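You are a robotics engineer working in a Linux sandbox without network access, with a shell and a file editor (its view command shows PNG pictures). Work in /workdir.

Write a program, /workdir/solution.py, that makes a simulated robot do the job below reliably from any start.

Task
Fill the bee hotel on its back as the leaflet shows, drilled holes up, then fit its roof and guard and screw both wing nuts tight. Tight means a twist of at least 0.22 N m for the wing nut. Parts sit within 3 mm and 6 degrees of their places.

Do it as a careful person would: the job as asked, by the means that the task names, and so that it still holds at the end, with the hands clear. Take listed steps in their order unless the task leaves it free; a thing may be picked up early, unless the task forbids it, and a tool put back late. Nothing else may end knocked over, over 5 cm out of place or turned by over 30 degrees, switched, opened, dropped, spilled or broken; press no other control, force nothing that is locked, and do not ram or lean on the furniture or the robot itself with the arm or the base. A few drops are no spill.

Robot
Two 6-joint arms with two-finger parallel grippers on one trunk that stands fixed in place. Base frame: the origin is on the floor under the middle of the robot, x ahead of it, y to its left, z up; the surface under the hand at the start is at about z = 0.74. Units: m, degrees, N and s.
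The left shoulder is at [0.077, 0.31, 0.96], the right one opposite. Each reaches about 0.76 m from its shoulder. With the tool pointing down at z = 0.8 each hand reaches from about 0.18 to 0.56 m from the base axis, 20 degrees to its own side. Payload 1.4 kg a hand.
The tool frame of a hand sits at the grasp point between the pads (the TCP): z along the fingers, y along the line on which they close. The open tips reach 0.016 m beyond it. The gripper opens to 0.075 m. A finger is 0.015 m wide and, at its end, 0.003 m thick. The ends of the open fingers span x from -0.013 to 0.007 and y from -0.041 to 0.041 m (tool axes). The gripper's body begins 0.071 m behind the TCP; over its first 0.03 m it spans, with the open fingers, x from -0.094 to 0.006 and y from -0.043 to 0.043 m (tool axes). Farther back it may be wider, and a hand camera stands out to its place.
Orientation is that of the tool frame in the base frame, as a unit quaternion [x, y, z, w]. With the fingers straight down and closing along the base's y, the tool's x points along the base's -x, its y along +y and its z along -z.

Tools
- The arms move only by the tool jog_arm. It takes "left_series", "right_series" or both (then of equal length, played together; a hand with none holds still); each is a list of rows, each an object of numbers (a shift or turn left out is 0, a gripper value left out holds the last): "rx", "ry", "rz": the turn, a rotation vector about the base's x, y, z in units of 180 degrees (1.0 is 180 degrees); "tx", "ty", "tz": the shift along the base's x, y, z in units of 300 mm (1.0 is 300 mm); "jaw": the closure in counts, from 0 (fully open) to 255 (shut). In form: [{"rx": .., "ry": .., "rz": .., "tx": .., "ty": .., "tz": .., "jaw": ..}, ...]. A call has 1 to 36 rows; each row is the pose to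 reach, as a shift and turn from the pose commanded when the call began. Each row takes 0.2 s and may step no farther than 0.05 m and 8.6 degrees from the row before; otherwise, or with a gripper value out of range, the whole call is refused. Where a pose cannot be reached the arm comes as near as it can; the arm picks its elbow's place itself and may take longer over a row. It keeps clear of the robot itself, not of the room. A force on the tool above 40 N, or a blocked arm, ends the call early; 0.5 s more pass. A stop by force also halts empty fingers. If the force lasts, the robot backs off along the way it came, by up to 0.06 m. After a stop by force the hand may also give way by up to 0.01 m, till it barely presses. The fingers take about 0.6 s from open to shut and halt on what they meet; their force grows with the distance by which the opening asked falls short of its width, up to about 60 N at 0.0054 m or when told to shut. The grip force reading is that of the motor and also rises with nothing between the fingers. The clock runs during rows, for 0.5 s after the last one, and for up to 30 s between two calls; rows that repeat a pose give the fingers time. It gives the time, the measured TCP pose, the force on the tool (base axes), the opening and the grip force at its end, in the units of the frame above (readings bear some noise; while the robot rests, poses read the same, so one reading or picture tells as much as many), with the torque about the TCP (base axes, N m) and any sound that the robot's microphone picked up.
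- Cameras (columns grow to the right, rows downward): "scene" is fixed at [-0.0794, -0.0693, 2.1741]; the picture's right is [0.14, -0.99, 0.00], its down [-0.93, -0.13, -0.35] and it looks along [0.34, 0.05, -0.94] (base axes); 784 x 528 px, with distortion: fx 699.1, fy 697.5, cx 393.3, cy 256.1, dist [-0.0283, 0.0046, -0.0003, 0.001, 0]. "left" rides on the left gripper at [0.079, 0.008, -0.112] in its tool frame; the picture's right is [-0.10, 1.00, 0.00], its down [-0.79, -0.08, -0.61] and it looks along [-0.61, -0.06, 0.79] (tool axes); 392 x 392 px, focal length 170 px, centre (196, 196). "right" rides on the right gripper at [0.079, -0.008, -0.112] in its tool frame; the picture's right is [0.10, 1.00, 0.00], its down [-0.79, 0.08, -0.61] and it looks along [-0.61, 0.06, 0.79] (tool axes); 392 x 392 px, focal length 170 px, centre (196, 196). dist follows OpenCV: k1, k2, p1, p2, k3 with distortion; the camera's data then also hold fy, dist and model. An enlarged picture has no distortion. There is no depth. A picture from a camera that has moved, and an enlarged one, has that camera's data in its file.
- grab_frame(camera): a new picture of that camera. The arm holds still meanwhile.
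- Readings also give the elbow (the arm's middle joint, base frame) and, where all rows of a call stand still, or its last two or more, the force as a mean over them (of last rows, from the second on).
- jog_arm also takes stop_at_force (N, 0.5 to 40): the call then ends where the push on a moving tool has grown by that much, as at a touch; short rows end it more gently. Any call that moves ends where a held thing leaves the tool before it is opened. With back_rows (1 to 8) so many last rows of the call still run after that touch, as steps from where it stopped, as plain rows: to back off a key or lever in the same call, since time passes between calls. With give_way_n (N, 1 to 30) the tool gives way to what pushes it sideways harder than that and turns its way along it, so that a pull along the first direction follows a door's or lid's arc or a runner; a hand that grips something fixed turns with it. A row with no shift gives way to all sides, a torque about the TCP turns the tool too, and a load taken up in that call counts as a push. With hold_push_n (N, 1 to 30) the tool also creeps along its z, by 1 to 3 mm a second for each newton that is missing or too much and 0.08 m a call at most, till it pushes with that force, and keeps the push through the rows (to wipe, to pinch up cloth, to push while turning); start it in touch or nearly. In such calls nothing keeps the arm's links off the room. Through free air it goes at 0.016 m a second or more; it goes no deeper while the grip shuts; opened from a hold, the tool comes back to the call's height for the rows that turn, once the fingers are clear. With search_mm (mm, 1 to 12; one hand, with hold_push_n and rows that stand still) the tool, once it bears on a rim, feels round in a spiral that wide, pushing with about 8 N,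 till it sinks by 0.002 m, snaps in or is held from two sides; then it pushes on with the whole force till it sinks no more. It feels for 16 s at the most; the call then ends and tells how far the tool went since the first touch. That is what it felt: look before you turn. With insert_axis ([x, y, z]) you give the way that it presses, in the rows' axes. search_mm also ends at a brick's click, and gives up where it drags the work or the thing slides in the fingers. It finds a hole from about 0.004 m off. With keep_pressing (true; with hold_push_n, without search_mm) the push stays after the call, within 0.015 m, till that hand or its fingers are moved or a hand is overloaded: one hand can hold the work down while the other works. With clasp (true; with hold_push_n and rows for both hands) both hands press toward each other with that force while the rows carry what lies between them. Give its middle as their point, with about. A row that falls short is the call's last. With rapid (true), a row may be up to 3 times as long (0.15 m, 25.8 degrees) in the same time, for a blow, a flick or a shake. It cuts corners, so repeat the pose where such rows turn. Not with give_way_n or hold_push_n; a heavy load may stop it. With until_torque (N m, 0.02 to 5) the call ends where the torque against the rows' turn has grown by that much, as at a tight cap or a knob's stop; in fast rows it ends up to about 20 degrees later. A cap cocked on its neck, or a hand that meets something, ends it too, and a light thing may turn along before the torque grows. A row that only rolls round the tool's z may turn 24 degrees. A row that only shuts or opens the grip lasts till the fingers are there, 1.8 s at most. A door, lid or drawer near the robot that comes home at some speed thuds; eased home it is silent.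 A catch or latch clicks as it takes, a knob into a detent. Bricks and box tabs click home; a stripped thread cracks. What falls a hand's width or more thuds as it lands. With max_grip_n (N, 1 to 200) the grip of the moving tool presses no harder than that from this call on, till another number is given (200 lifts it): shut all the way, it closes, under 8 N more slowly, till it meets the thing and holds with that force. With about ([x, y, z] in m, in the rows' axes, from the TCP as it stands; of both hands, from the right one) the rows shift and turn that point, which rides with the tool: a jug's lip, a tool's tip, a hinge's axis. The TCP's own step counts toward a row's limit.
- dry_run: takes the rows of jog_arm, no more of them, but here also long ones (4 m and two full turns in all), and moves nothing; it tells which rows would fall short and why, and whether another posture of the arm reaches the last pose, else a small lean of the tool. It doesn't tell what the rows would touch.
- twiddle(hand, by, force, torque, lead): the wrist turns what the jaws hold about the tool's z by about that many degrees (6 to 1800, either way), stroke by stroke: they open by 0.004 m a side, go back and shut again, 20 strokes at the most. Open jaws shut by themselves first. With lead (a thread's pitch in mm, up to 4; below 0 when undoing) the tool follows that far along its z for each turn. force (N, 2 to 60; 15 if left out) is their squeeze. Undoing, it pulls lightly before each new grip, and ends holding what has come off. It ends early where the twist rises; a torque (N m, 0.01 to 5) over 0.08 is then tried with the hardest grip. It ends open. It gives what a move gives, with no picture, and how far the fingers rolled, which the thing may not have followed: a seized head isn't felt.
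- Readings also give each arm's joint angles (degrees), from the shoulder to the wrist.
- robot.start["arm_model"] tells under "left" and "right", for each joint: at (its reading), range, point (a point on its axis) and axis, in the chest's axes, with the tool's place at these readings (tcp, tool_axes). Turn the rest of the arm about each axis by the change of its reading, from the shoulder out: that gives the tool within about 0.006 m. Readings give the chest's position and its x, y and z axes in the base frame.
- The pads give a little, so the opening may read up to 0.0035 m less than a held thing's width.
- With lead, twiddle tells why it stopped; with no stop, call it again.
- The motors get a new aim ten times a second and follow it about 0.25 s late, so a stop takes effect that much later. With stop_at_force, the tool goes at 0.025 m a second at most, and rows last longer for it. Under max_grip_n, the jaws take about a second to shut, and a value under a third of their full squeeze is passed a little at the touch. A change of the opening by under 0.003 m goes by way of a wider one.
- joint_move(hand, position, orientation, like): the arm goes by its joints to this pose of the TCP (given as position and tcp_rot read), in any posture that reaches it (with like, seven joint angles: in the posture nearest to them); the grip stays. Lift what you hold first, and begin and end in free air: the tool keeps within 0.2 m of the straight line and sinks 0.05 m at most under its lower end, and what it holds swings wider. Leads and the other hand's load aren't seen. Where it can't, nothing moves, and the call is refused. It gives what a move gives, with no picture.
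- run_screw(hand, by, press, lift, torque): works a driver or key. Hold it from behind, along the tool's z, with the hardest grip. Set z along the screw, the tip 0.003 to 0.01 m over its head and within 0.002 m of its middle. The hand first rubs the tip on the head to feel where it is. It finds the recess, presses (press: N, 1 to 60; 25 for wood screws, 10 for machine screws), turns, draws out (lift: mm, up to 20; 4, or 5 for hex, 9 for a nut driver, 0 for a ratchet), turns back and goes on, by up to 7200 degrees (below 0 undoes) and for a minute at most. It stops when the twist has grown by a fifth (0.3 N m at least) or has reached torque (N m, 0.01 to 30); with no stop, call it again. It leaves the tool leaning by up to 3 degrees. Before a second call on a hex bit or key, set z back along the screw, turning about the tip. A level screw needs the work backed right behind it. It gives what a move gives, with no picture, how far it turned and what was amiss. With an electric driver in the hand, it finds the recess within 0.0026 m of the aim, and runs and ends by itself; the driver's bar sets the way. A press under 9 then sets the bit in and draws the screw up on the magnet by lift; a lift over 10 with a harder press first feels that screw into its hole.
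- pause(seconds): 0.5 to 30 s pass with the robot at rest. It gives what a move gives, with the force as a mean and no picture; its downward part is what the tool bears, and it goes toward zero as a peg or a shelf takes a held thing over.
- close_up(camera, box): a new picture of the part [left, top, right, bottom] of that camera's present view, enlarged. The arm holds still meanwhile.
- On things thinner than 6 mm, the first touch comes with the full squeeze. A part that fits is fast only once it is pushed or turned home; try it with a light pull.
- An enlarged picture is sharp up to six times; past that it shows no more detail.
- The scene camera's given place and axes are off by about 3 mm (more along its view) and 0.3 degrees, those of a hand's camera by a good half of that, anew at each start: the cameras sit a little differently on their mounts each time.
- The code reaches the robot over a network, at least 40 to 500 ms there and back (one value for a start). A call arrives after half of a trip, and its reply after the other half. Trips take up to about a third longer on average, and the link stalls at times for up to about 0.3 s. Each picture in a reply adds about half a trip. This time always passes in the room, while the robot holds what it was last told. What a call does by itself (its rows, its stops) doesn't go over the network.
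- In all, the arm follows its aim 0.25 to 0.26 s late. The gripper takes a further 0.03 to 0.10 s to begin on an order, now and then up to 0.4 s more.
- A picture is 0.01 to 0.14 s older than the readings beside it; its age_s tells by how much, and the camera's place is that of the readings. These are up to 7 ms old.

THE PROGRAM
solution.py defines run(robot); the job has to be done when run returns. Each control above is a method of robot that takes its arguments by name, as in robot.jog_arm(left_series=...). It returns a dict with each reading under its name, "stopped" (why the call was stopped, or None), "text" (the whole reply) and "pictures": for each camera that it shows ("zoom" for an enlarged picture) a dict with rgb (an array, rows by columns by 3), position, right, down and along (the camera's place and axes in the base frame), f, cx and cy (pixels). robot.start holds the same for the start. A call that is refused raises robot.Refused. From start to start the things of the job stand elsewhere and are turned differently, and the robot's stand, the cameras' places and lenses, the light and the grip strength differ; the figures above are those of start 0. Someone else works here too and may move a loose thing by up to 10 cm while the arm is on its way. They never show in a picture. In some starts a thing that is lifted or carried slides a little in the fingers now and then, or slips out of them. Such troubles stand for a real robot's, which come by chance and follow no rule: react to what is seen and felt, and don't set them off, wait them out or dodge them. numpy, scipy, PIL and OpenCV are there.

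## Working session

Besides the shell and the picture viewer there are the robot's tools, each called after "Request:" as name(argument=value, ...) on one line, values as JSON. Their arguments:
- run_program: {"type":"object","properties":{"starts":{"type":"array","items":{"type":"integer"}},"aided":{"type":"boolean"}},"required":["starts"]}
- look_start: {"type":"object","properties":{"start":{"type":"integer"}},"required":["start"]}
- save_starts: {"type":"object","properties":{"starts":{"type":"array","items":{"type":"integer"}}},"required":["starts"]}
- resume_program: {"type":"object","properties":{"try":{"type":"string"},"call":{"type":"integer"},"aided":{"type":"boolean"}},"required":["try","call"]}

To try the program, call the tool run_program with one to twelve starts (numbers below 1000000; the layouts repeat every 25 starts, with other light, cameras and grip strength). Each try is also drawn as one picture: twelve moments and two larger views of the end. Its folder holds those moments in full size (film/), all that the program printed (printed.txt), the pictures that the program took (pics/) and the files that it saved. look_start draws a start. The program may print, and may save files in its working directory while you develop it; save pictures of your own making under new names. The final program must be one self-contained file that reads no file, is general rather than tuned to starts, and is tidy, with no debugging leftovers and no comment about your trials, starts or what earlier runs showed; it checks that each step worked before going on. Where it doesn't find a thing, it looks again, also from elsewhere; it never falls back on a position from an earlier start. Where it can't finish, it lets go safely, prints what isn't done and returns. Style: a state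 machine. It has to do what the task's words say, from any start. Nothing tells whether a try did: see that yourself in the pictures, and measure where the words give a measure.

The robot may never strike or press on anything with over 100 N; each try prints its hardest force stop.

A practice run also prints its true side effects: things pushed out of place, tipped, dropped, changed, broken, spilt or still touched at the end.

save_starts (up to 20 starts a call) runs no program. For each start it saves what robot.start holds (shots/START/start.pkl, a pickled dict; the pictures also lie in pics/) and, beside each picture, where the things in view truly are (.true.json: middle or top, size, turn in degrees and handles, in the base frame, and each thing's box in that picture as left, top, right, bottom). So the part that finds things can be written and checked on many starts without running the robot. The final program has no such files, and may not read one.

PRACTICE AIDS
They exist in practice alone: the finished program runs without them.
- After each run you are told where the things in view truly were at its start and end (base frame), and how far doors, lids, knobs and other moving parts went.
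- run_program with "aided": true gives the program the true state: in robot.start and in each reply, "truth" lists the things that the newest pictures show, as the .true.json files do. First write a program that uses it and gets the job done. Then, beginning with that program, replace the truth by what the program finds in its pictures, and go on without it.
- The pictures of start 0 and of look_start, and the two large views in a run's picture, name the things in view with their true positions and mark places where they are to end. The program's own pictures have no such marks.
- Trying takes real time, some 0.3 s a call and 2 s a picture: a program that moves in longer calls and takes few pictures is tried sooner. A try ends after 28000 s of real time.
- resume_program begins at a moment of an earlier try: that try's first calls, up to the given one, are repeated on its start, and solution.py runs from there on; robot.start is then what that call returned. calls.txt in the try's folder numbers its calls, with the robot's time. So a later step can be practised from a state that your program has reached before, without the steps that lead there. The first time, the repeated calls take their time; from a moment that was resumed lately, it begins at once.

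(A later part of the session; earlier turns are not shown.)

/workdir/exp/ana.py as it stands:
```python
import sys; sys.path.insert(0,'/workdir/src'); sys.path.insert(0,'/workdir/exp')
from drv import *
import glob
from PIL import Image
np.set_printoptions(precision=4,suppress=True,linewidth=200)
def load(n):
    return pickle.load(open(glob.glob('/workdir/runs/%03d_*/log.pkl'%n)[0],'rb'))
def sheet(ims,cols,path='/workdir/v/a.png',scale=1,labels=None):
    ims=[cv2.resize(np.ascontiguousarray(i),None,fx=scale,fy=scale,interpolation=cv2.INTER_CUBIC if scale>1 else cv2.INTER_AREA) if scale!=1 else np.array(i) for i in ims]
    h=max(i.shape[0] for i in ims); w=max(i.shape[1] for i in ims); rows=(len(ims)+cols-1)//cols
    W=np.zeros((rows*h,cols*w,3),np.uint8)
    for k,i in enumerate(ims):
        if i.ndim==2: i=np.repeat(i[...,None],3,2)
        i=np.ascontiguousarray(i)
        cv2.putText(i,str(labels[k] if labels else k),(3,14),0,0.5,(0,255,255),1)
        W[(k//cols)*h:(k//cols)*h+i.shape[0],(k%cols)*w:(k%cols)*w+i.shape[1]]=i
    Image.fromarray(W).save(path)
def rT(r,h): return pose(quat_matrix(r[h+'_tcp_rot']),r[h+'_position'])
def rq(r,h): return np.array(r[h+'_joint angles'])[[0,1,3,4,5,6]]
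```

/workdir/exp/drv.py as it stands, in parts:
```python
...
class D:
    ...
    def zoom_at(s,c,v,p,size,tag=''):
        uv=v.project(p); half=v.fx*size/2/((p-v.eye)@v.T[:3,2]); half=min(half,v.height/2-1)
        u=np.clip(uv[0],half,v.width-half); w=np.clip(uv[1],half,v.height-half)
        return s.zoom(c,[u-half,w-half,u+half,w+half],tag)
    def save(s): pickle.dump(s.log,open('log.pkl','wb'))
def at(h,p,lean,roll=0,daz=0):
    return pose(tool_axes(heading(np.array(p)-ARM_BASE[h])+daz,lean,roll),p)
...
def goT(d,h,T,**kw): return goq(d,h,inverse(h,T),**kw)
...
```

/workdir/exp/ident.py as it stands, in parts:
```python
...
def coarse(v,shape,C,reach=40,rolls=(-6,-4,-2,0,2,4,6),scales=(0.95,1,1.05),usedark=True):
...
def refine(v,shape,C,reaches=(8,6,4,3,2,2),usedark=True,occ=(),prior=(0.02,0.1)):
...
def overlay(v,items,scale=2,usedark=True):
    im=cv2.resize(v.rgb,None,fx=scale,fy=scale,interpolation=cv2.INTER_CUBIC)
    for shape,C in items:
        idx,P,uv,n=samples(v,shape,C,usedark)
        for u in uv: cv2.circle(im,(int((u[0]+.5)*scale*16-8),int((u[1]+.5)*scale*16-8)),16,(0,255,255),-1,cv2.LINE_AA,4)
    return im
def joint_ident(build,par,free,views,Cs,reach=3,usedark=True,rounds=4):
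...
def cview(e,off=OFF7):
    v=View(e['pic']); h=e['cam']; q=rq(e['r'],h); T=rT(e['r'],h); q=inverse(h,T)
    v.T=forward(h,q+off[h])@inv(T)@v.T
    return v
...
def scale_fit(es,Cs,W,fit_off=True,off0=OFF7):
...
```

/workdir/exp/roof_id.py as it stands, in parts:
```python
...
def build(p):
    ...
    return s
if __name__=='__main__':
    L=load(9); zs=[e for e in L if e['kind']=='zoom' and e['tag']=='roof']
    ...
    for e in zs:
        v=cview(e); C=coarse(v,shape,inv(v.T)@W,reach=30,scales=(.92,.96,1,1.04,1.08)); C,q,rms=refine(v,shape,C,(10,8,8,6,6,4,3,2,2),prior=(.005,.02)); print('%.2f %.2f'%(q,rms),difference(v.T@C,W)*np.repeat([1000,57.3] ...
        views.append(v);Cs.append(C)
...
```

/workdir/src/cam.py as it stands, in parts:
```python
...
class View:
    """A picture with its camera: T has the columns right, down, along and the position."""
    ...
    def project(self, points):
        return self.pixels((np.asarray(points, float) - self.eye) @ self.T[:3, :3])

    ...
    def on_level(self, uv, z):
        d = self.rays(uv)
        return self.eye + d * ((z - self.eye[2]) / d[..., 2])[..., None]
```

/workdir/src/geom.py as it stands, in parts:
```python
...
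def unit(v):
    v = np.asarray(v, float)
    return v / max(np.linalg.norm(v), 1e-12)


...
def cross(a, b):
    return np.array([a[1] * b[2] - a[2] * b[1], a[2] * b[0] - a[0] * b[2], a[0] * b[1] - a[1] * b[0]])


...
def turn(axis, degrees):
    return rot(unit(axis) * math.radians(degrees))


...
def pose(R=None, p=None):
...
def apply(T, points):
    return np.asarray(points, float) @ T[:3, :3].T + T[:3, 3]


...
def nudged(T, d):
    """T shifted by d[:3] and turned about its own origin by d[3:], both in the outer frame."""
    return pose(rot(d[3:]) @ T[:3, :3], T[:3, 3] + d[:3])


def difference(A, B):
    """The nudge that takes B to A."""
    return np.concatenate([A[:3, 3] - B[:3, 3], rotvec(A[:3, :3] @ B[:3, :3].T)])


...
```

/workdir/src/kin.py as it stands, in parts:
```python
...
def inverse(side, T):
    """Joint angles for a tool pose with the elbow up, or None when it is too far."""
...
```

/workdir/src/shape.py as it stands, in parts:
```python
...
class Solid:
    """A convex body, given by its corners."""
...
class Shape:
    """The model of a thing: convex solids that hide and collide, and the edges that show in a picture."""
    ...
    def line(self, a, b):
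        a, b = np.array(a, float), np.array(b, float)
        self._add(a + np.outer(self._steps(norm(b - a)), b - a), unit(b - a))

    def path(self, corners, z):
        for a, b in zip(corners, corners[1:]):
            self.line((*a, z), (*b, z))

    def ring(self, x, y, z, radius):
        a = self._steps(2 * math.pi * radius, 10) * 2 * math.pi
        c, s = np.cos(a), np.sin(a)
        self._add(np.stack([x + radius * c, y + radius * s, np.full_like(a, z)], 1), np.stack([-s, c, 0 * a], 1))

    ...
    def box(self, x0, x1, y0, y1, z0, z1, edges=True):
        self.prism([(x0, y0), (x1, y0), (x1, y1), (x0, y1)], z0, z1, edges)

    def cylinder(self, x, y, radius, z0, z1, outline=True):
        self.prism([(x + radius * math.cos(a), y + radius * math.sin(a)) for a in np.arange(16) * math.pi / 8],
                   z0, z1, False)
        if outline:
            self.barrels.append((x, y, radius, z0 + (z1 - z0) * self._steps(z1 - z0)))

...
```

Request:
resume_program(try="009_start7", call=32)

```text
start 7: the program ran to its end; ended at 70 s after 30 calls; force stops 0; side effects: none; picture: runs/010_start7/film.png
truly, at the start (base frame, m): hotel case middle [0.367, -0.019, 0.787], turned -91.0 degrees; long divider middle [0.555, 0.29, 0.777], turned -90.0 degrees; short divider middle [0.5, 0.29, 0.777], turned -90.0 degrees; bamboo cane middle [0.352, 0.181, 0.777], turned 74.0 degrees; bamboo cane middle [0.451, 0.29, 0.777], turned 155.0 degrees; bamboo cane middle [0.468, 0.429, 0.748], turned -179.0 degrees; bamboo cane middle [0.582, 0.203, 0.777], turned 94.0 degrees; bamboo cane middle [0.372, 0.439, 0.769], turned -159.0 degrees; bamboo cane middle [0.553, -0.107, 0.769], turned -127.0 degrees; nesting tube middle [0.371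, 0.482, 0.769], turned -19.0 degrees; nesting tube middle [0.25, 0.018, 0.769], turned 111.0 degrees; nesting tube middle [0.566, 0.041, 0.751], turned -5.0 degrees; nesting tube middle [0.679, 0.282, 0.769], turned -114.0 degrees; drilled block middle [0.649, 0.389, 0.769], turned -161.0 degrees; drilled block middle [0.463, 0.122, 0.777], turned 85.0 degrees; birch log middle [0.411, 0.372, 0.777], turned -158.0 degrees
truly, at the end (base frame, m): hotel case middle [0.367, -0.019, 0.787], turned -91.0 degrees; long divider middle [0.555, 0.29, 0.777], turned -90.0 degrees; short divider middle [0.5, 0.29, 0.777], turned -90.0 degrees; bamboo cane middle [0.352, 0.181, 0.777], turned 74.0 degrees; bamboo cane middle [0.451, 0.29, 0.777], turned 155.0 degrees; bamboo cane middle [0.468, 0.429, 0.748], turned -179.0 degrees; bamboo cane middle [0.582, 0.203, 0.777], turned 94.0 degrees; bamboo cane middle [0.372, 0.439, 0.769], turned -159.0 degrees; bamboo cane middle [0.553, -0.107, 0.769], turned -127.0 degrees; nesting tube middle [0.371, 0.482, 0.769], turned -19.0 degrees; nesting tube middle [0.25, 0.018, 0.769], turned 111.0 degrees; nesting tube middle [0.566, 0.041, 0.751], turned -5.0 degrees; nesting tube middle [0.679, 0.282, 0.769], turned -114.0 degrees; drilled block middle [0.649, 0.389, 0.769], turned -161.0 degrees; drilled block middle [0.463, 0.122, 0.777], turned 85.0 degrees; birch log middle [0.411, 0.372, 0.777], turned -158.0 degrees
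[ -5.4  59.1  31.6  73.2 103.3  35.7] 40.0
41.8 [ -5.4  60.2  30.2  74.  103.3  35.6] [-1.9, -0.2, -0.4]
43.7 [ -5.4  60.3  30.2  74.  103.3  35.6] [-1.6, -0.5, -0.6]
45.6 [ -5.4  60.3  30.1  74.  103.3  35.6] [-0.8, -0.4, -0.4]
47.4 [ -5.4  60.3  30.1  74.  103.3  35.6] [-1.4, 0.2, -0.9]
52.6 [ -5.5  58.5  35.5  71.5 103.1  35.8] [-7.2, -0.5, -1.7]
54.1 [ -5.5  58.5  34.9  71.5 103.1  35.8] [-5.7, 0.1, -1.6]
55.6 [ -5.5  58.6  34.8  71.5 103.1  35.8] [-6.3, 0.0, -1.7]
57.2 [ -5.5  58.6  34.8  71.5 103.1  35.8] [-5.6, 1.0, -1.1]
65.2 [ -5.4  59.6  34.   72.6 103.2  35.9] [-7.0, 0.2, -2.4]
66.7 [ -5.4  59.7  33.1  72.6 103.2  35.9] [-4.9, 0.4, -1.7]
68.2 [ -5.4  59.7  33.1  72.6 103.2  35.9] [-4.5, 0.2, -2.3]
69.8 [ -5.4  59.7  33.   72.6 103.2  35.9] [-5.2, 0.1, -1.4]
```

```bash
cd /workdir/exp && cat > t5.py <<'E'
from ident import *
import roof_id
par=dict(gw=.0868,ga=.0461,gt=.060,bt=.0865,th=.0093,ex=.0983,tw=.0157,tn=.0103,td=.009,tt=.060,tb=0.0001); shape=roof_id.build(par)
L=load(10); W=pose(turn(Z,179),vec(0.569,-0.4136,0.749))
for e in L:
    if e['kind']=='pic' and e['tag']=='a':
        v=View(e['pic']); T=v.T@inv(pose(None,vec(0,0,0)))
        q=rq(e['r'],'right'); v=cview(e)
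        C=coarse(v,shape,inv(v.T)@W,reach=30,scales=(.92,.96,1,1.04,1.08)); C,ql,rms=refine(v,shape,C,(6,6,4,3,2,2),prior=(.005,.02))
        print(e['r']['clock'],q,'%.2f %.2f'%(ql,rms),np.round(difference(v.T@C,W)*np.repeat([1000,57.3],3),1))
E
python3 t5.py
```

```text
40.0 [ -5.4  59.1  31.6  73.2 103.3  35.7] 0.90 0.20 [22.3 -9.5 20.9 -2.4 -3.8  0.3]
40.0 [ -5.4  59.1  31.6  73.2 103.3  35.7] 0.89 0.19 [13.4 -8.7 11.1 -2.  -2.2  0.4]
41.8 [ -5.4  60.2  30.2  74.  103.3  35.6] 0.89 0.19 [ 0.7 -8.1 -0.1 -1.5  0.3  0.3]
41.8 [ -5.4  60.2  30.2  74.  103.3  35.6] 0.89 0.19 [ 0.7 -8.  -0.1 -1.5  0.3  0.3]
43.7 [ -5.4  60.3  30.2  74.  103.3  35.6] 0.89 0.19 [ 0.7 -8.1 -0.1 -1.5  0.3  0.3]
43.7 [ -5.4  60.3  30.2  74.  103.3  35.6] 0.90 0.19 [ 0.7 -8.1 -0.1 -1.5  0.3  0.3]
45.6 [ -5.4  60.3  30.1  74.  103.3  35.6] 0.90 0.20 [ 0.7 -8.1 -0.  -1.5  0.4  0.3]
45.6 [ -5.4  60.3  30.1  74.  103.3  35.6] 0.90 0.19 [ 0.7 -8.1 -0.  -1.5  0.4  0.3]
52.6 [ -5.5  58.5  35.5  71.5 103.1  35.8] 0.90 0.19 [ 8.2 -8.4  7.2 -1.8 -1.3  0.3]
54.1 [ -5.5  58.5  34.9  71.5 103.1  35.8] 0.89 0.19 [-1.2 -7.8 -1.1 -1.5  0.4  0.3]
55.6 [ -5.5  58.6  34.8  71.5 103.1  35.8] 0.88 0.20 [-1.1 -7.8 -1.  -1.5  0.4  0.3]
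65.2 [ -5.4  59.6  34.   72.6 103.2  35.9] 0.91 0.20 [ 5.6 -7.5  4.5 -1.7 -0.8  0.5]
66.7 [ -5.4  59.7  33.1  72.6 103.2  35.9] 0.89 0.19 [-0.3 -7.  -0.5 -1.4  0.3  0.4]
68.2 [ -5.4  59.7  33.1  72.6 103.2  35.9] 0.89 0.19 [-0.4 -7.  -0.5 -1.4  0.4  0.4]
```

```bash
cd /workdir/exp
cat > guard_id.py <<'E'
from ident import *
par=dict(hx=.085,hy=.074,t=.005,ix=.071,iy=.060,b=.009,sx=.0786,hr=.0037,kx=.025,ky=.004,kt=.022)
def build(p):
    globals().update(p); s=Shape()
    for a in (-1,1):
        s.box(a*ix,a*hx,-hy,hy,0,t,False); s.box(-hx,hx,a*iy,a*hy,0,t,False)
        o=[(-ix,a*b),(ix,a*b),(ix,a*iy),(-ix,a*iy),(-ix,a*b)]; s.path(o,t); s.path(o,0); s.ring(a*sx,0,t,hr)
    s.box(-hx,hx,-b,b,0,t,False)
    o=[(-hx,-hy),(hx,-hy),(hx,hy),(-hx,hy),(-hx,-hy)]; s.path(o,t); s.path(o,0)
    s.box(-kx,kx,-ky,ky,t,kt)
    return s
if __name__=='__main__':
    L=load(9); zs=[e for e in L if e['kind']=='zoom' and e['tag']=='guard']
    W=pose(turn(Z,-4),vec(0.4225,-0.221,0.757)); shape=build(par); views=[];Cs=[]
    for e in zs:
        v=cview(e); C=coarse(v,shape,inv(v.T)@W,reach=30,scales=(.92,.96,1,1.04,1.08)); C,q,rms=refine(v,shape,C,(10,8,8,6,6,4,3,2,2),prior=(.005,.02)); print('%.2f %.2f'%(q,rms),difference(v.T@C,W)*np.repeat([1000,57.3],3))
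        views.append(v);Cs.append(C)
    free=[k for k in par if k not in ('hx',)]
    for r in (6,4,3,2): joint_ident(build,par,free,views,Cs,reach=r,rounds=2)
    shape=build(par)
    x=scale_fit(zs,Cs,W); print({k:round(float(v*x[6]*1000),2) for k,v in par.items()})
    sheet([overlay(views[i],[(shape,Cs[i])],scale=1.3) for i in (0,8,9)],3)
E
python3 guard_id.py
```

```text
0.31 0.36 [  9.5055  10.9728 -24.0177  -4.3481  -3.7435   4.2029]
0.53 0.25 [ 7.95    4.4729  3.5959 -1.7122 -1.6405  1.0131]
0.55 0.24 [  4.6368   1.7554 -18.5812  -1.4047   1.1574  -0.0453]
0.40 0.26 [  4.7112   6.3685 -16.5325  -4.7781   0.6128   0.2123]
0.36 0.29 [  0.6909   9.5319 -20.4533  -1.3528   2.5006   0.3441]
0.44 0.25 [ -2.9505   7.2913 -20.2429  -3.4138   1.5803   0.2862]
0.45 0.32 [ 1.1818  2.6998  4.2106 -2.3669 -0.6169  1.2887]
0.39 0.32 [-15.8876  13.2529 -30.1826  -0.9331   2.6385   0.0373]
0.48 0.29 [ 0.9581 -1.1512  0.1727 -3.5048  0.7687  0.4366]
0.35 0.28 [ 13.3692   9.2432 -23.391   -2.9465   1.5919   0.7303]
hy=72.87(0.09) t=4.71(0.09) ix=70.22(0.06) iy=59.73(0.08) b=9.00(0.05) sx=77.68(0.13) hr=3.37(0.09) kx=25.30(0.16) ky=4.14(0.09) kt=21.34(0.25)
hy=72.49(0.09) t=5.03(0.09) ix=70.10(0.06) iy=59.60(0.08) b=9.00(0.06) sx=77.55(0.14) hr=3.31(0.10) kx=25.57(0.16) ky=4.20(0.10) kt=21.51(0.25)
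hy=72.36(0.10) t=5.33(0.10) ix=70.05(0.07) iy=59.55(0.09) b=9.02(0.06) sx=77.43(0.14) hr=3.32(0.10) kx=25.70(0.18) ky=4.26(0.10) kt=21.63(0.27)
hy=72.37(0.11) t=5.44(0.11) ix=70.06(0.08) iy=59.50(0.10) b=9.00(0.08) sx=77.37(0.16) hr=3.33(0.11) kx=25.75(0.20) ky=4.25(0.11) kt=21.82(0.31)
scale 0.9831625316414602 off [ 0.7303  3.4336 -1.9225 -1.6017 -1.0637 -1.7086] W [ 0.0083  0.0167 -0.0169 -0.0496  0.0093  0.0499]
[[  7.8  -0.1 -11.8  -0.8 -18.3  18. ]
 [  9.7   0.2   2.9  -4.   -4.    0.9]
 [  0.6  -5.9  -0.3   0.3  -0.1  -2. ]
 [  0.3  -0.2   5.1 -14.8  -0.   -0.7]
 [ -1.7   1.   -8.4  12.1   5.8   1.5]
 [ -6.5  -0.2 -11.2  -0.2   1.2  -1.6]
 [ -2.4   3.6  11.1   7.9  -1.2   2.8]
 [-17.4   5.4 -21.   14.4  -2.1  -2.4]
 [ -0.   -5.8   4.9  -8.2   4.2  -1. ]
 [  7.   -0.5   0.4   0.7   2.8   0.5]]
{'hx': 83.57, 'hy': 71.15, 't': 5.35, 'ix': 68.88, 'iy': 58.5, 'b': 8.85, 'sx': 76.07, 'hr': 3.27, 'kx': 25.32, 'ky': 4.18, 'kt': 21.46}
```

View /workdir/v/a.png

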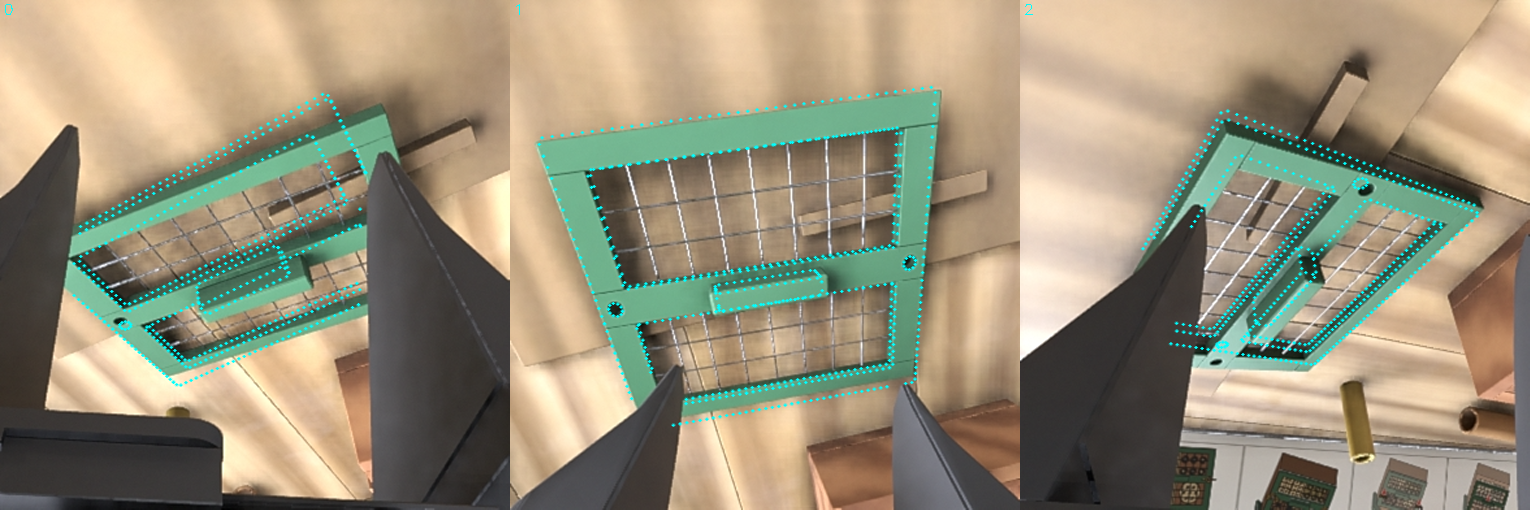

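```bash
cd /workdir/exp && cat > t5.py <<'E'
from guard_id import *
L=load(9); zs=[e for e in L if e['kind']=='zoom' and e['tag']=='guard']
G=lambda x,y:((x-784)/2-.25,(y-784)/2-.25)
v=cview(zs[8]); W=pose(turn(Z,-4),vec(0.4225,-0.221,0.757))
names=['hx','hy','ix','iy','b','kx','ky','kt']
def f(x):
    p=dict(zip(names,x[6:])); hx,hy,ix,iy,b,kx,ky,kt=x[6:]; t=0.007
    P=[(hx,-hy,t),(-hx,-hy,t),(-hx,hy,t),(.0786,0,t),(-.0786,0,t),(ix,-iy,t),(-ix,-iy,t),(ix,-b,t),(ix,b,t),(-ix,iy,t),(-ix,-b,t),(kx,ky,kt),(-kx,ky,kt),(kx,-ky,kt),(-kx,-ky,kt),(kx,-ky,t),(-kx,-ky,t)]
    uv=[G(826,1002),G(1447,923),G(1405,1363),G(945,1259),G(1399,1188),G(901,1046),G(1391,981),G(958,1228),G(980,1283),G(1368,1341),G(1379,1163),G(1100,1268),G(1274,1241),G(1090,1235),G(1273,1207),G(1097,1220),G(1265,1196)]
    return (v.project(apply(nudged(W,x[:6]),P))-uv).ravel()
r=least_squares(f,np.r_[np.zeros(6),[par[k] for k in names]]); print(r.x,np.round(r.fun,1)); W=nudged(W,r.x[:6]); print(W)
par.update(zip(names,r.x[6:])); par['t']=.007; shape=build(par); views=[]; Cs=[]
for e in zs:
    v=cview(e); C=coarse(v,shape,inv(v.T)@W,reach=14,rolls=(-1,0,1),scales=(.98,1,1.02)); C,q,rms=refine(v,shape,C,(6,6,4,3,2,2),prior=(.003,.01)); print('%.2f %.2f'%(q,rms),difference(v.T@C,W)*np.repeat([1000,57.3],3))
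    views.append(v);Cs.append(C)
free=[k for k in par if k not in ('sx',)]
for r in (4,3,2): joint_ident(build,par,free,views,Cs,reach=r,rounds=2)
shape=build(par)
x=scale_fit(zs,Cs,W); print({k:round(float(v*x[6]*1000),2) for k,v in par.items()})
sheet([overlay(views[i],[(shape,Cs[i])],scale=1.3) for i in (0,8,9)],3)
E
python3 t5.py
```

```text
[ 0.     -0.0014  0.0003 -0.163   0.0175  0.0051  0.0862  0.0716  0.0707  0.0597  0.0095  0.029   0.0053  0.0225] [-0.6 -0.1 -0.1  0.2 -0.8 -0.3  0.6  0.3  0.6 -0.   0.3  0.2  0.3  0.3  1.4 -0.4 -0.5 -0.1  0.7  1.2  0.7 -0.2 -0.1 -0.1  0.1 -0.6  1.6  0.3  0.1  0.1 -2.7  0.2 -1.7 -1. ]
[[ 0.9978  0.0633  0.017   0.4225]
 [-0.0652  0.9846  0.1623 -0.2224]
 [-0.0065 -0.1631  0.9866  0.7573]
 [ 0.      0.      0.      1.    ]]
0.84 0.19 [-2.672  -1.2463 -3.0049 -0.5933  0.5068  0.0805]
0.81 0.26 [ 8.3762  3.4876 -0.213   0.0537 -0.1264 -0.1082]
0.74 0.22 [ 0.744   1.139  -2.7562 -0.3873  0.0925 -0.2935]
0.80 0.23 [-1.2989  1.3892 -1.6286 -0.3781  0.1214 -0.0361]
0.81 0.22 [-0.6673 -1.3739 -3.2337 -0.5798  0.0455 -0.5557]
0.90 0.22 [-1.6617  0.6721 -2.0368 -0.462   0.3499 -0.1503]
0.68 0.23 [ 2.0577  4.6455 -1.2562  0.5262  0.0658  0.2419]
0.85 0.22 [-1.2062 -1.1381 -1.5286 -0.5843  0.381  -0.1815]
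0.76 0.23 [ 0.4769 -0.3348  0.4271 -0.1573  0.2509  0.052 ]
0.81 0.23 [-1.6761 -0.1267 -2.3479 -0.6234  0.1721 -0.38  ]
hx=86.79(0.10) hy=71.90(0.10) t=7.04(0.06) ix=71.18(0.08) iy=60.16(0.09) b=9.03(0.04) hr=3.44(0.06) kx=29.02(0.09) ky=5.52(0.06) kt=22.47(0.12)
hx=86.83(0.10) hy=71.91(0.10) t=7.04(0.06) ix=71.17(0.08) iy=60.17(0.09) b=9.02(0.04) hr=3.45(0.06) kx=28.84(0.10) ky=5.60(0.06) kt=22.37(0.12)
hx=86.85(0.10) hy=71.92(0.10) t=7.03(0.06) ix=71.17(0.09) iy=60.17(0.09) b=9.01(0.04) hr=3.46(0.06) kx=28.68(0.11) ky=5.64(0.07) kt=22.30(0.13)
scale 1.008666921079009 off [-0.0204  0.3312 -0.1864 -0.0172 -0.7274  0.4613] W [ 0.0011  0.0048 -0.0065  0.0049  0.0069 -0.0104]
[[-1.3  0.2 -0.2 -0.4  0.8  0.7]
 [ 4.7 -0.1  0.3  0.1 -0.4 -0.1]
 [ 2.9  0.2  0.3 -0.4 -0.  -0.9]
 [-0.7  0.8  0.   0.7  0.1  0.5]
 [ 0.1 -0.8 -1.1  0.2 -0.8 -0.8]
 [-1.3  0.6 -0.7  0.2 -0.3  0.6]
 [ 1.8  0.8 -0.7 -0.4 -0.1  0.8]
 [-0.7 -0.9  0.1 -0.   0.5 -0.6]
 [-2.7 -1.5  1.3 -0.2  0.1  0.2]
 [ 1.3  0.   0.9  0.3  0.1 -0.6]]
{'hx': 87.6, 'hy': 72.54, 't': 7.09, 'ix': 71.78, 'iy': 60.69, 'b': 9.09, 'sx': 79.28, 'hr': 3.49, 'kx': 28.93, 'ky': 5.69, 'kt': 22.5}
```

View /workdir/v/a.png

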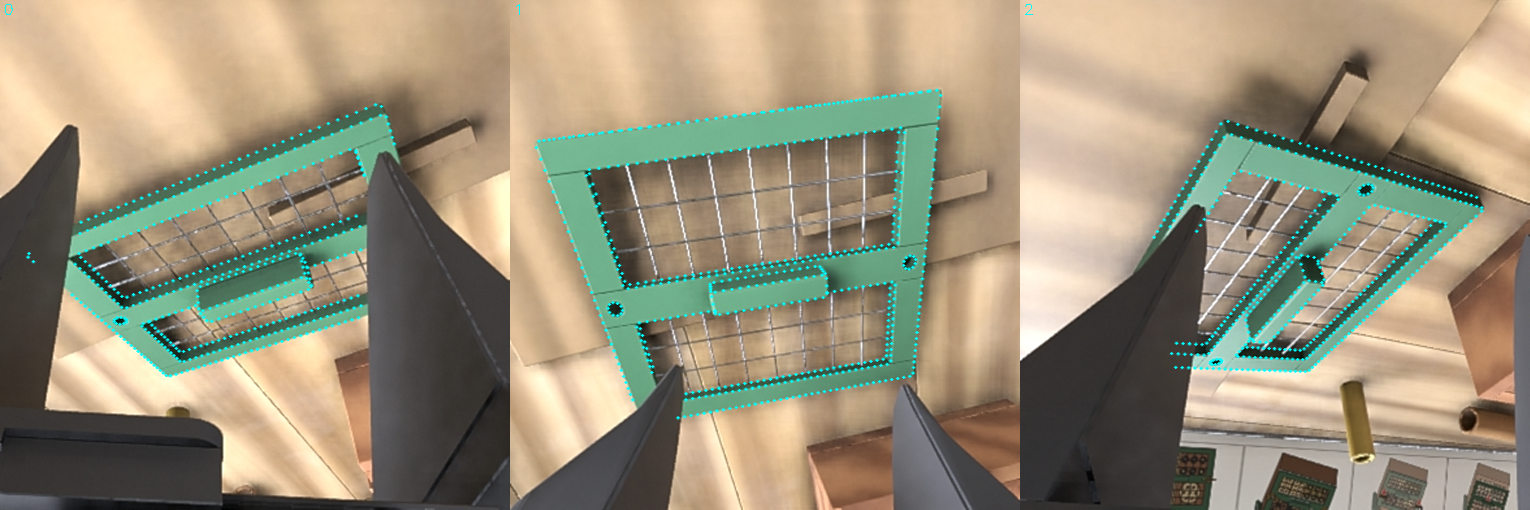

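```bash
cd /workdir/exp
cat > t5.py <<'E'
from ident import *
L=load(9); zs=[e for e in L if e['kind']=='zoom' and e['tag']=='nut']
ims=[]
for i in (6,9,11,10,1,5):
    v=cview(zs[i]); ims.append(v.rgb); print(i,v.eye,v.fx)
L=load(4); zs=[e for e in L if e['kind']=='zoom'][1:]
import case_id
Cs=pickle.load(open('/workdir/v/Cs3.pkl','rb')); print(type(Cs),len(Cs))
Cs,par=Cs if len(Cs)==2 else (Cs,None)
print(par)
for i,C in enumerate(Cs):
    eye=inv(C)[:3,3]
    if eye[1]>0.08: print(i,eye); ims.append(zs[i]['pic']['rgb'])
sheet(ims[:12],4)
E
python3 t5.py
```

```text
6 [ 0.1338 -0.2931  0.9887] 1389.2
9 [ 0.0967 -0.364   0.9778] 1459.2
11 [ 0.0818 -0.3567  1.007 ] 1630.9
10 [ 0.3569 -0.4529  0.9603] 1431.0
1 [ 0.2848 -0.5764  0.99  ] 1693.2
5 [ 0.2182 -0.4347  0.9516] 1701.8
<class 'tuple'> 2
{'hx': 0.085, 'hy': np.float64(0.0739875542472495), 'top': np.float64(0.07183839793146773), 'ix': np.float64(0.0690923923520306), 'iy': np.float64(0.05826454849237924), 'gx': np.float64(0.07412668772262487), 'gy': np.float64(0.06326505668557768), 'g': np.float64(0.004606481853560129), 'floor': 0.011, 'sx': np.float64(0.07855587257719197), 'sr': np.float64(0.002850994384865327), 'stop': np.float64(0.09394620048275995), 'cx0': np.float64(-0.03646304928540247), 'cdx': np.float64(0.021158785880516676), 'cy0': np.float64(-0.03087940723261175), 'cdy': np.float64(0.01351594649801733), 'cr': np.float64(0.004660732847025012), 'ct': np.float64(0.037799596613771885), 'cc': np.float64(0.0008573123482642349), 'tx0': np.float64(0.03653610239167359), 'tdx': np.float64(0.015956422650930113), 'ty0': np.float64(0.03101567719446363), 'tdy': np.float64(0.013269295221219357), 'tr': np.float64(0.008213232565919305), 'tt': np.float64(0.037938918228063626), 'tc': np.float64(0.0008859845362539215), 'bx':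 np.float64(0.0365666265444184), 'bw': np.float64(0.0011844096387691673), 'by': np.float64(-0.005054228920438706), 'bt': np.float64(0.03167651294523805)}
21 [0.0723 0.0844 0.2172]
39 [-0.2141  0.1319  0.3042]
```

View /workdir/v/a.png

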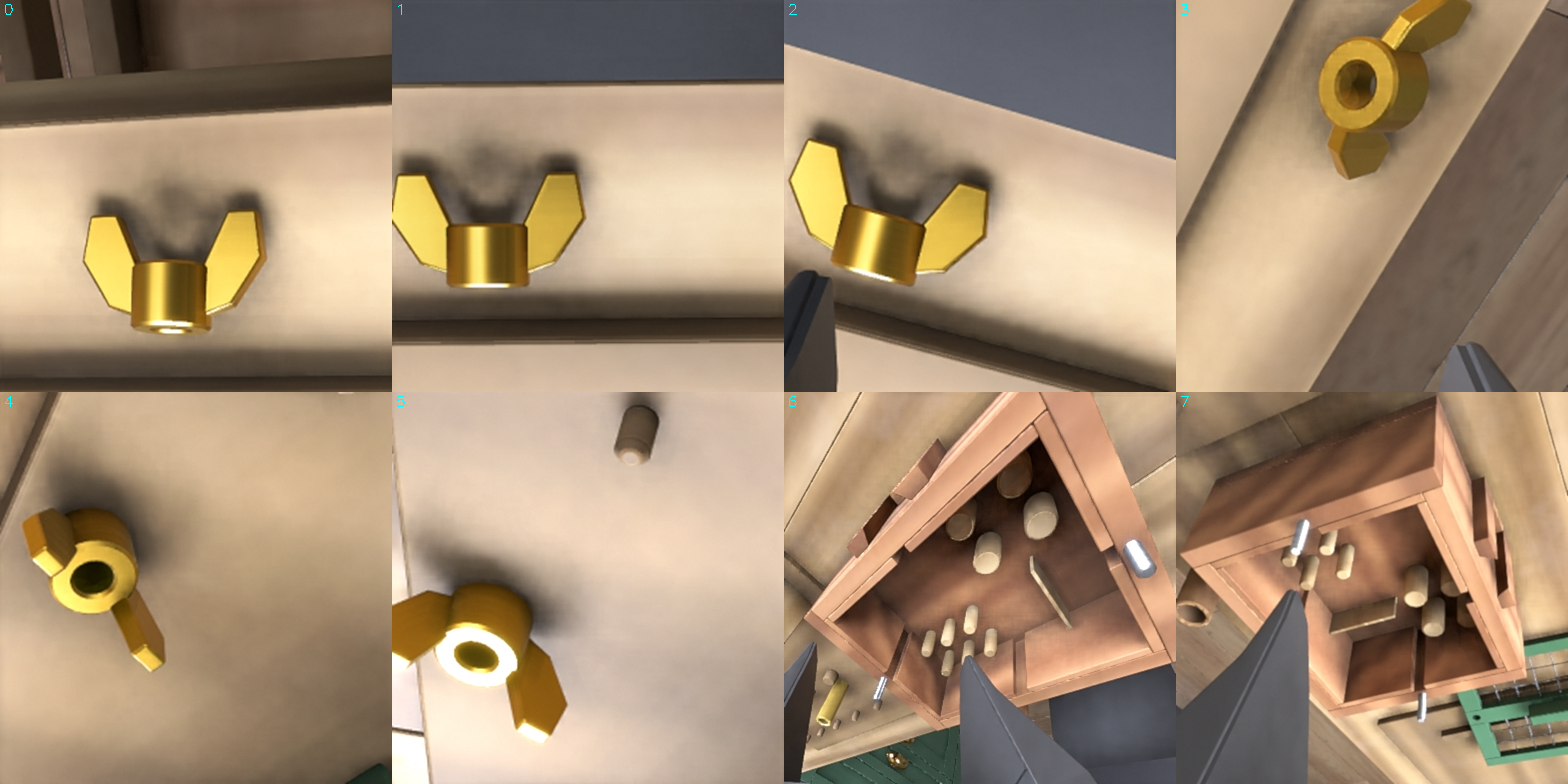

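```bash
cd /workdir/exp && cat > nut_id.py <<'E'
from ident import *
par=dict(r=.0072,h=.012,br=.0033,w=.0016,z0=.003,x1=.0118,z1=.0043,x2=.018,z2=.014,x3=.0165,zt=.022,x4=.0115,z5=.012)
def build(p):
    globals().update(p); s=Shape(0.0015)
    s.cylinder(0,0,r,0,h)
    for z in (0,h): s.ring(0,0,z,r); s.ring(0,0,z,br)
    o=[(r,z0),(x1,z1),(x2,z2),(x3,zt),(x4,zt),(r,z5)]
    for a in (-1,1):
        s.solids.append(Solid([(a*x,b*w,z) for x,z in o for b in (-1,1)]))
        for b in (-1,1):
            for (xa,za),(xb,zb) in zip(o,o[1:]): s.line((a*xa,b*w,za),(a*xb,b*w,zb))
        for x,z in o[1:-1]: s.line((a*x,-w,z),(a*x,w,z))
    return s
if __name__=='__main__':
    L=load(9); zs=[e for e in L if e['kind']=='zoom' and e['tag']=='nut']
    shape=build(par); views=[]; Cs=[]; Ws=[]
    for i,uv in ((6,(170,326)),(8,None),(9,(96,284)),(11,(90,275)),(10,(182,85)),(1,(95,160)),(5,(98,236)),(2,(210,310)),(3,(115,130))):
        if uv is None: continue
        v=cview(zs[i]); best=None
        for yaw in range(0,180 if i<6 else 360,15):
            if i<6: W=pose(turn(Z,yaw),v.on_level(vec(*uv),0.748 if i!=1 else .753)); W[2,3]=.748; 
            else: W=pose(turn(Z,yaw)@turn(X,104),v.on_level(vec(*uv),0.747))
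            C=coarse(v,shape,inv(v.T)@W,reach=25,rolls=(-5,0,5),scales=(1,),usedark=False); C,q,rms=refine(v,shape,C,(8,6,4,3,2,2),usedark=False,prior=(.003,.05))
            if best is None or q>best[0]: best=(q,rms,C,yaw)
        print(i,best[0],best[1],best[3],(v.T@best[2])[:3,3],(v.T@best[2])[:3,2]); views.append(v); Cs.append(best[2])
    free=[k for k in par if k not in ('r',)]
    for rr in (6,4,3,2): joint_ident(build,par,free,views,Cs,reach=rr,rounds=2,usedark=False)
    shape=build(par)
    for v,C in zip(views,Cs): W=v.T@C; print(W[:3,3],W[:3,2])
    sheet([overlay(views[i],[(shape,Cs[i])],scale=1,usedark=False) for i in range(8)],4)
E
python3 nut_id.py
```

```text
6 0.49382716049382713 0.2718067666378965 270 [ 0.2365 -0.3948  0.7482] [-0.9317  0.0434 -0.3605]
9 0.4 0.26989863357765853 270 [ 0.2334 -0.3926  0.7491] [-0.9624  0.0191 -0.2709]
11 0.4 0.2784715041252818 270 [ 0.235  -0.3943  0.747 ] [-0.9681  0.03   -0.2487]
10 0.3380281690140845 0.34434111695930825 285 [ 0.2233 -0.3927  0.7455] [-0.9563 -0.1607 -0.2443]
1 0.5328947368421053 0.27977627848147013 60 [ 0.4243 -0.4935  0.7476] [0.0237 0.0305 0.9993]
5 0.3741496598639456 0.293878812066416 75 [ 0.431  -0.4924  0.7455] [-0.017  -0.0539  0.9984]
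2 0.29508196721311475 0.24911856623325837 90 [ 0.4405 -0.4948  0.7467] [-0.0078 -0.0186  0.9998]
3 0.46357615894039733 0.3218673101736528 60 [ 0.4255 -0.4941  0.746 ] [-0.0151 -0.0022  0.9999]
h=11.64(0.07) br=3.45(0.04) w=1.58(0.02) z0=2.82(0.10) x1=11.88(0.08) z1=4.30(0.10) x2=17.76(0.07) z2=13.19(0.12) x3=16.31(0.09) zt=21.45(0.11) x4=11.48(0.07) z5=11.91(0.12)
h=11.55(0.07) br=3.52(0.05) w=1.59(0.02) z0=2.86(0.11) x1=11.88(0.08) z1=4.31(0.09) x2=17.64(0.08) z2=12.84(0.12) x3=16.22(0.09) zt=21.11(0.12) x4=11.40(0.07) z5=11.89(0.12)
h=11.54(0.07) br=3.62(0.05) w=1.59(0.02) z0=2.86(0.11) x1=11.91(0.09) z1=4.33(0.10) x2=17.67(0.08) z2=12.70(0.13) x3=16.21(0.09) zt=20.97(0.12) x4=11.40(0.07) z5=11.89(0.13)
h=11.54(0.09) br=3.71(0.06) w=1.60(0.03) z0=2.83(0.12) x1=11.94(0.10) z1=4.36(0.11) x2=17.70(0.09) z2=12.70(0.14) x3=16.22(0.09) zt=20.92(0.13) x4=11.41(0.08) z5=11.91(0.14)
[ 0.2319 -0.3897  0.7592] [-0.9309  0.0203 -0.3648]
[ 0.2314 -0.392   0.752 ] [-0.956   0.0049 -0.2935]
[ 0.2379 -0.3952  0.742 ] [-0.9387  0.0277 -0.3436]
[ 0.2235 -0.393   0.7458] [-0.9602 -0.129  -0.2477]
[ 0.4228 -0.4943  0.7501] [0.0449 0.0325 0.9985]
[ 0.433  -0.4935  0.7441] [-0.0084  0.0254  0.9996]
[ 0.4372 -0.4922  0.7508] [ 0.0222 -0.0431  0.9988]
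[ 0.4258 -0.494   0.7458] [-0.0023  0.0106  0.9999]
```

View /workdir/v/a.png

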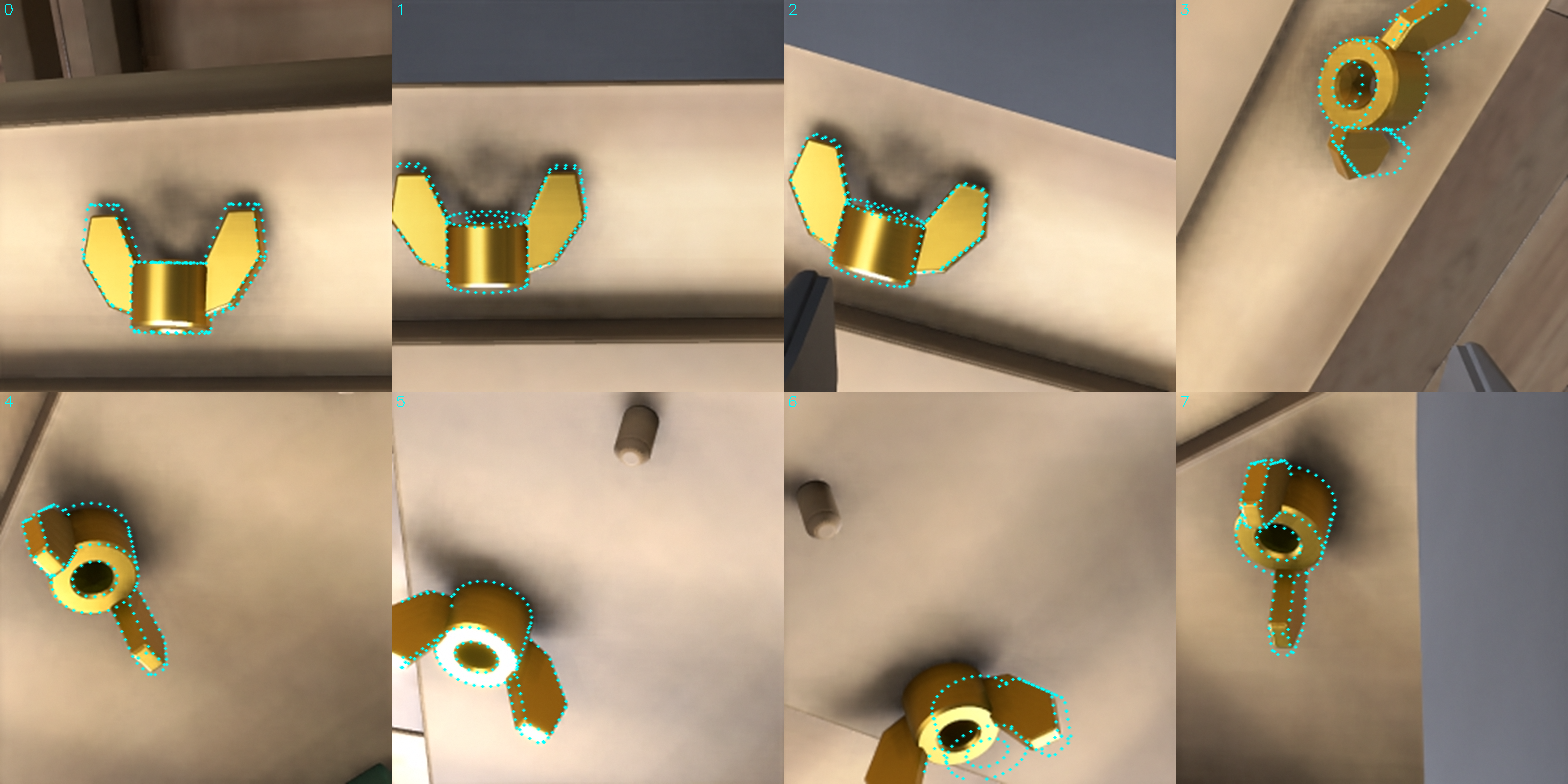

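```bash
cd /workdir/exp
cat > t5.py <<'E'
from ident import *
L=load(7)
zs=[e for e in L if e['kind'] in('zoom','pic') and e['tag'] in ('own','finger','scene')]
print([(i,e['tag'],e['cam'],e['kind']) for i,e in enumerate(zs)])
sheet([cv2.resize(e['pic']['rgb'],(392,int(392*e['pic']['rgb'].shape[0]/e['pic']['rgb'].shape[1])),interpolation=cv2.INTER_AREA) for e in zs],5,scale=.75)
E
python3 t5.py
```

```text
[(0, 'scene', 'scene', 'zoom'), (1, 'scene', 'scene', 'zoom'), (2, 'scene', 'scene', 'zoom'), (3, 'scene', 'scene', 'zoom'), (4, 'scene', 'scene', 'zoom'), (5, 'own', 'right', 'zoom'), (6, 'own', 'right', 'zoom'), (7, 'own', 'right', 'zoom'), (8, 'finger', 'right', 'zoom'), (9, 'finger', 'right', 'zoom'), (10, 'finger', 'right', 'zoom'), (11, 'finger', 'right', 'zoom'), (12, 'finger', 'right', 'zoom')]
```

View /workdir/v/a.png

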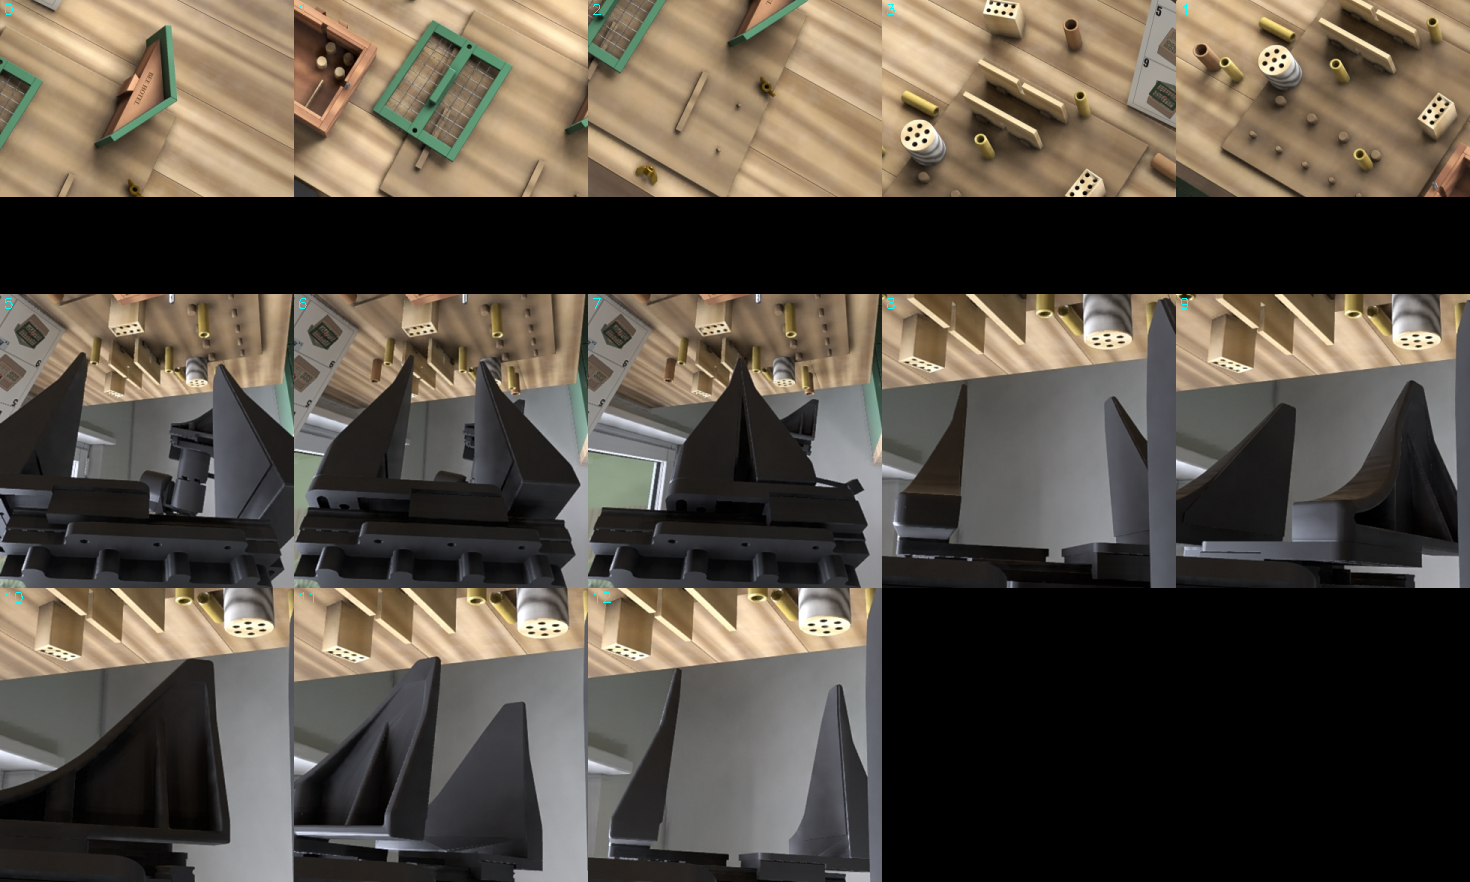

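```bash
cd /workdir && cat > solution.py <<'E'
import sys; sys.path.insert(0,'/workdir/exp')
from drv import *
import ident, case_id
def run(robot):
    d=D(robot); sv=View(robot.start['pictures']['scene'])
    goT(d,'right',at('right',vec(.15,-.6,1.0),5))
    h='left'; p=vec(.5,.25,1.02); view=unit(p-sv.eye); z=unit(X-view*(X@view))
    for name,R in (('y',np.array([cross(view,z),view,z]).T),('y2',np.array([cross(-view,z),-view,z]).T),('x',np.array([view,cross(z,view),z]).T)):
        T=pose(R,p); print(name,inverse(h,T))
        goT(d,h,T,hold=4); d.zoom_at('scene',sv,p-z*0.11,0.24,name)
    goT(d,h,at(h,vec(.15,.6,1.0),5))
    h='right'; t=[t for t in robot.start['truth'] if 'case' in t['name']][0]; print(t)
    W=pose(turn(Z,t['turn_deg'] if 'turn_deg' in t else 0),vec(*t['centre'][:2],.74))
    d.save()
E
python3 -c "
import json;print(json.load(open('/workdir/shots/0/pics/000_scene.true.json')) if 0 else open(__import__('glob').glob('/workdir/shots/0/pics/*scene.true.json')[0]).read()[:700])"
```

```text
{"time_s": 0.0, "things": [{"name": "hotel case", "centre": [0.501, -0.04, 0.787], "size": [0.17, 0.157, 0.094], "yaw": 89.0, "tilt": 0, "foot_top_z": [0.74, 0.834], "box": [375, 184, 457, 270]}, {"name": "long divider", "centre": [0.603, 0.289, 0.777], "size": [0.147, 0.008, 0.058], "yaw": -90.0, "tilt": 0, "foot_top_z": [0.748, 0.806], "box": [245, 157, 313, 180]}, {"name": "short divider", "centre": [0.548, 0.289, 0.777], "size": [0.125, 0.008, 0.058], "yaw": -90.0, "tilt": 0, "foot_top_z": [0.748, 0.806], "box": [244, 180, 304, 201]}, {"name": "bamboo cane", "centre": [0.505, 0.112, 0.777], "size": [0.018, 0.018, 0.058], "yaw": 65.0, "tilt": 0, "foot_top_z": [0.748, 0.806], "box": [345, 
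```

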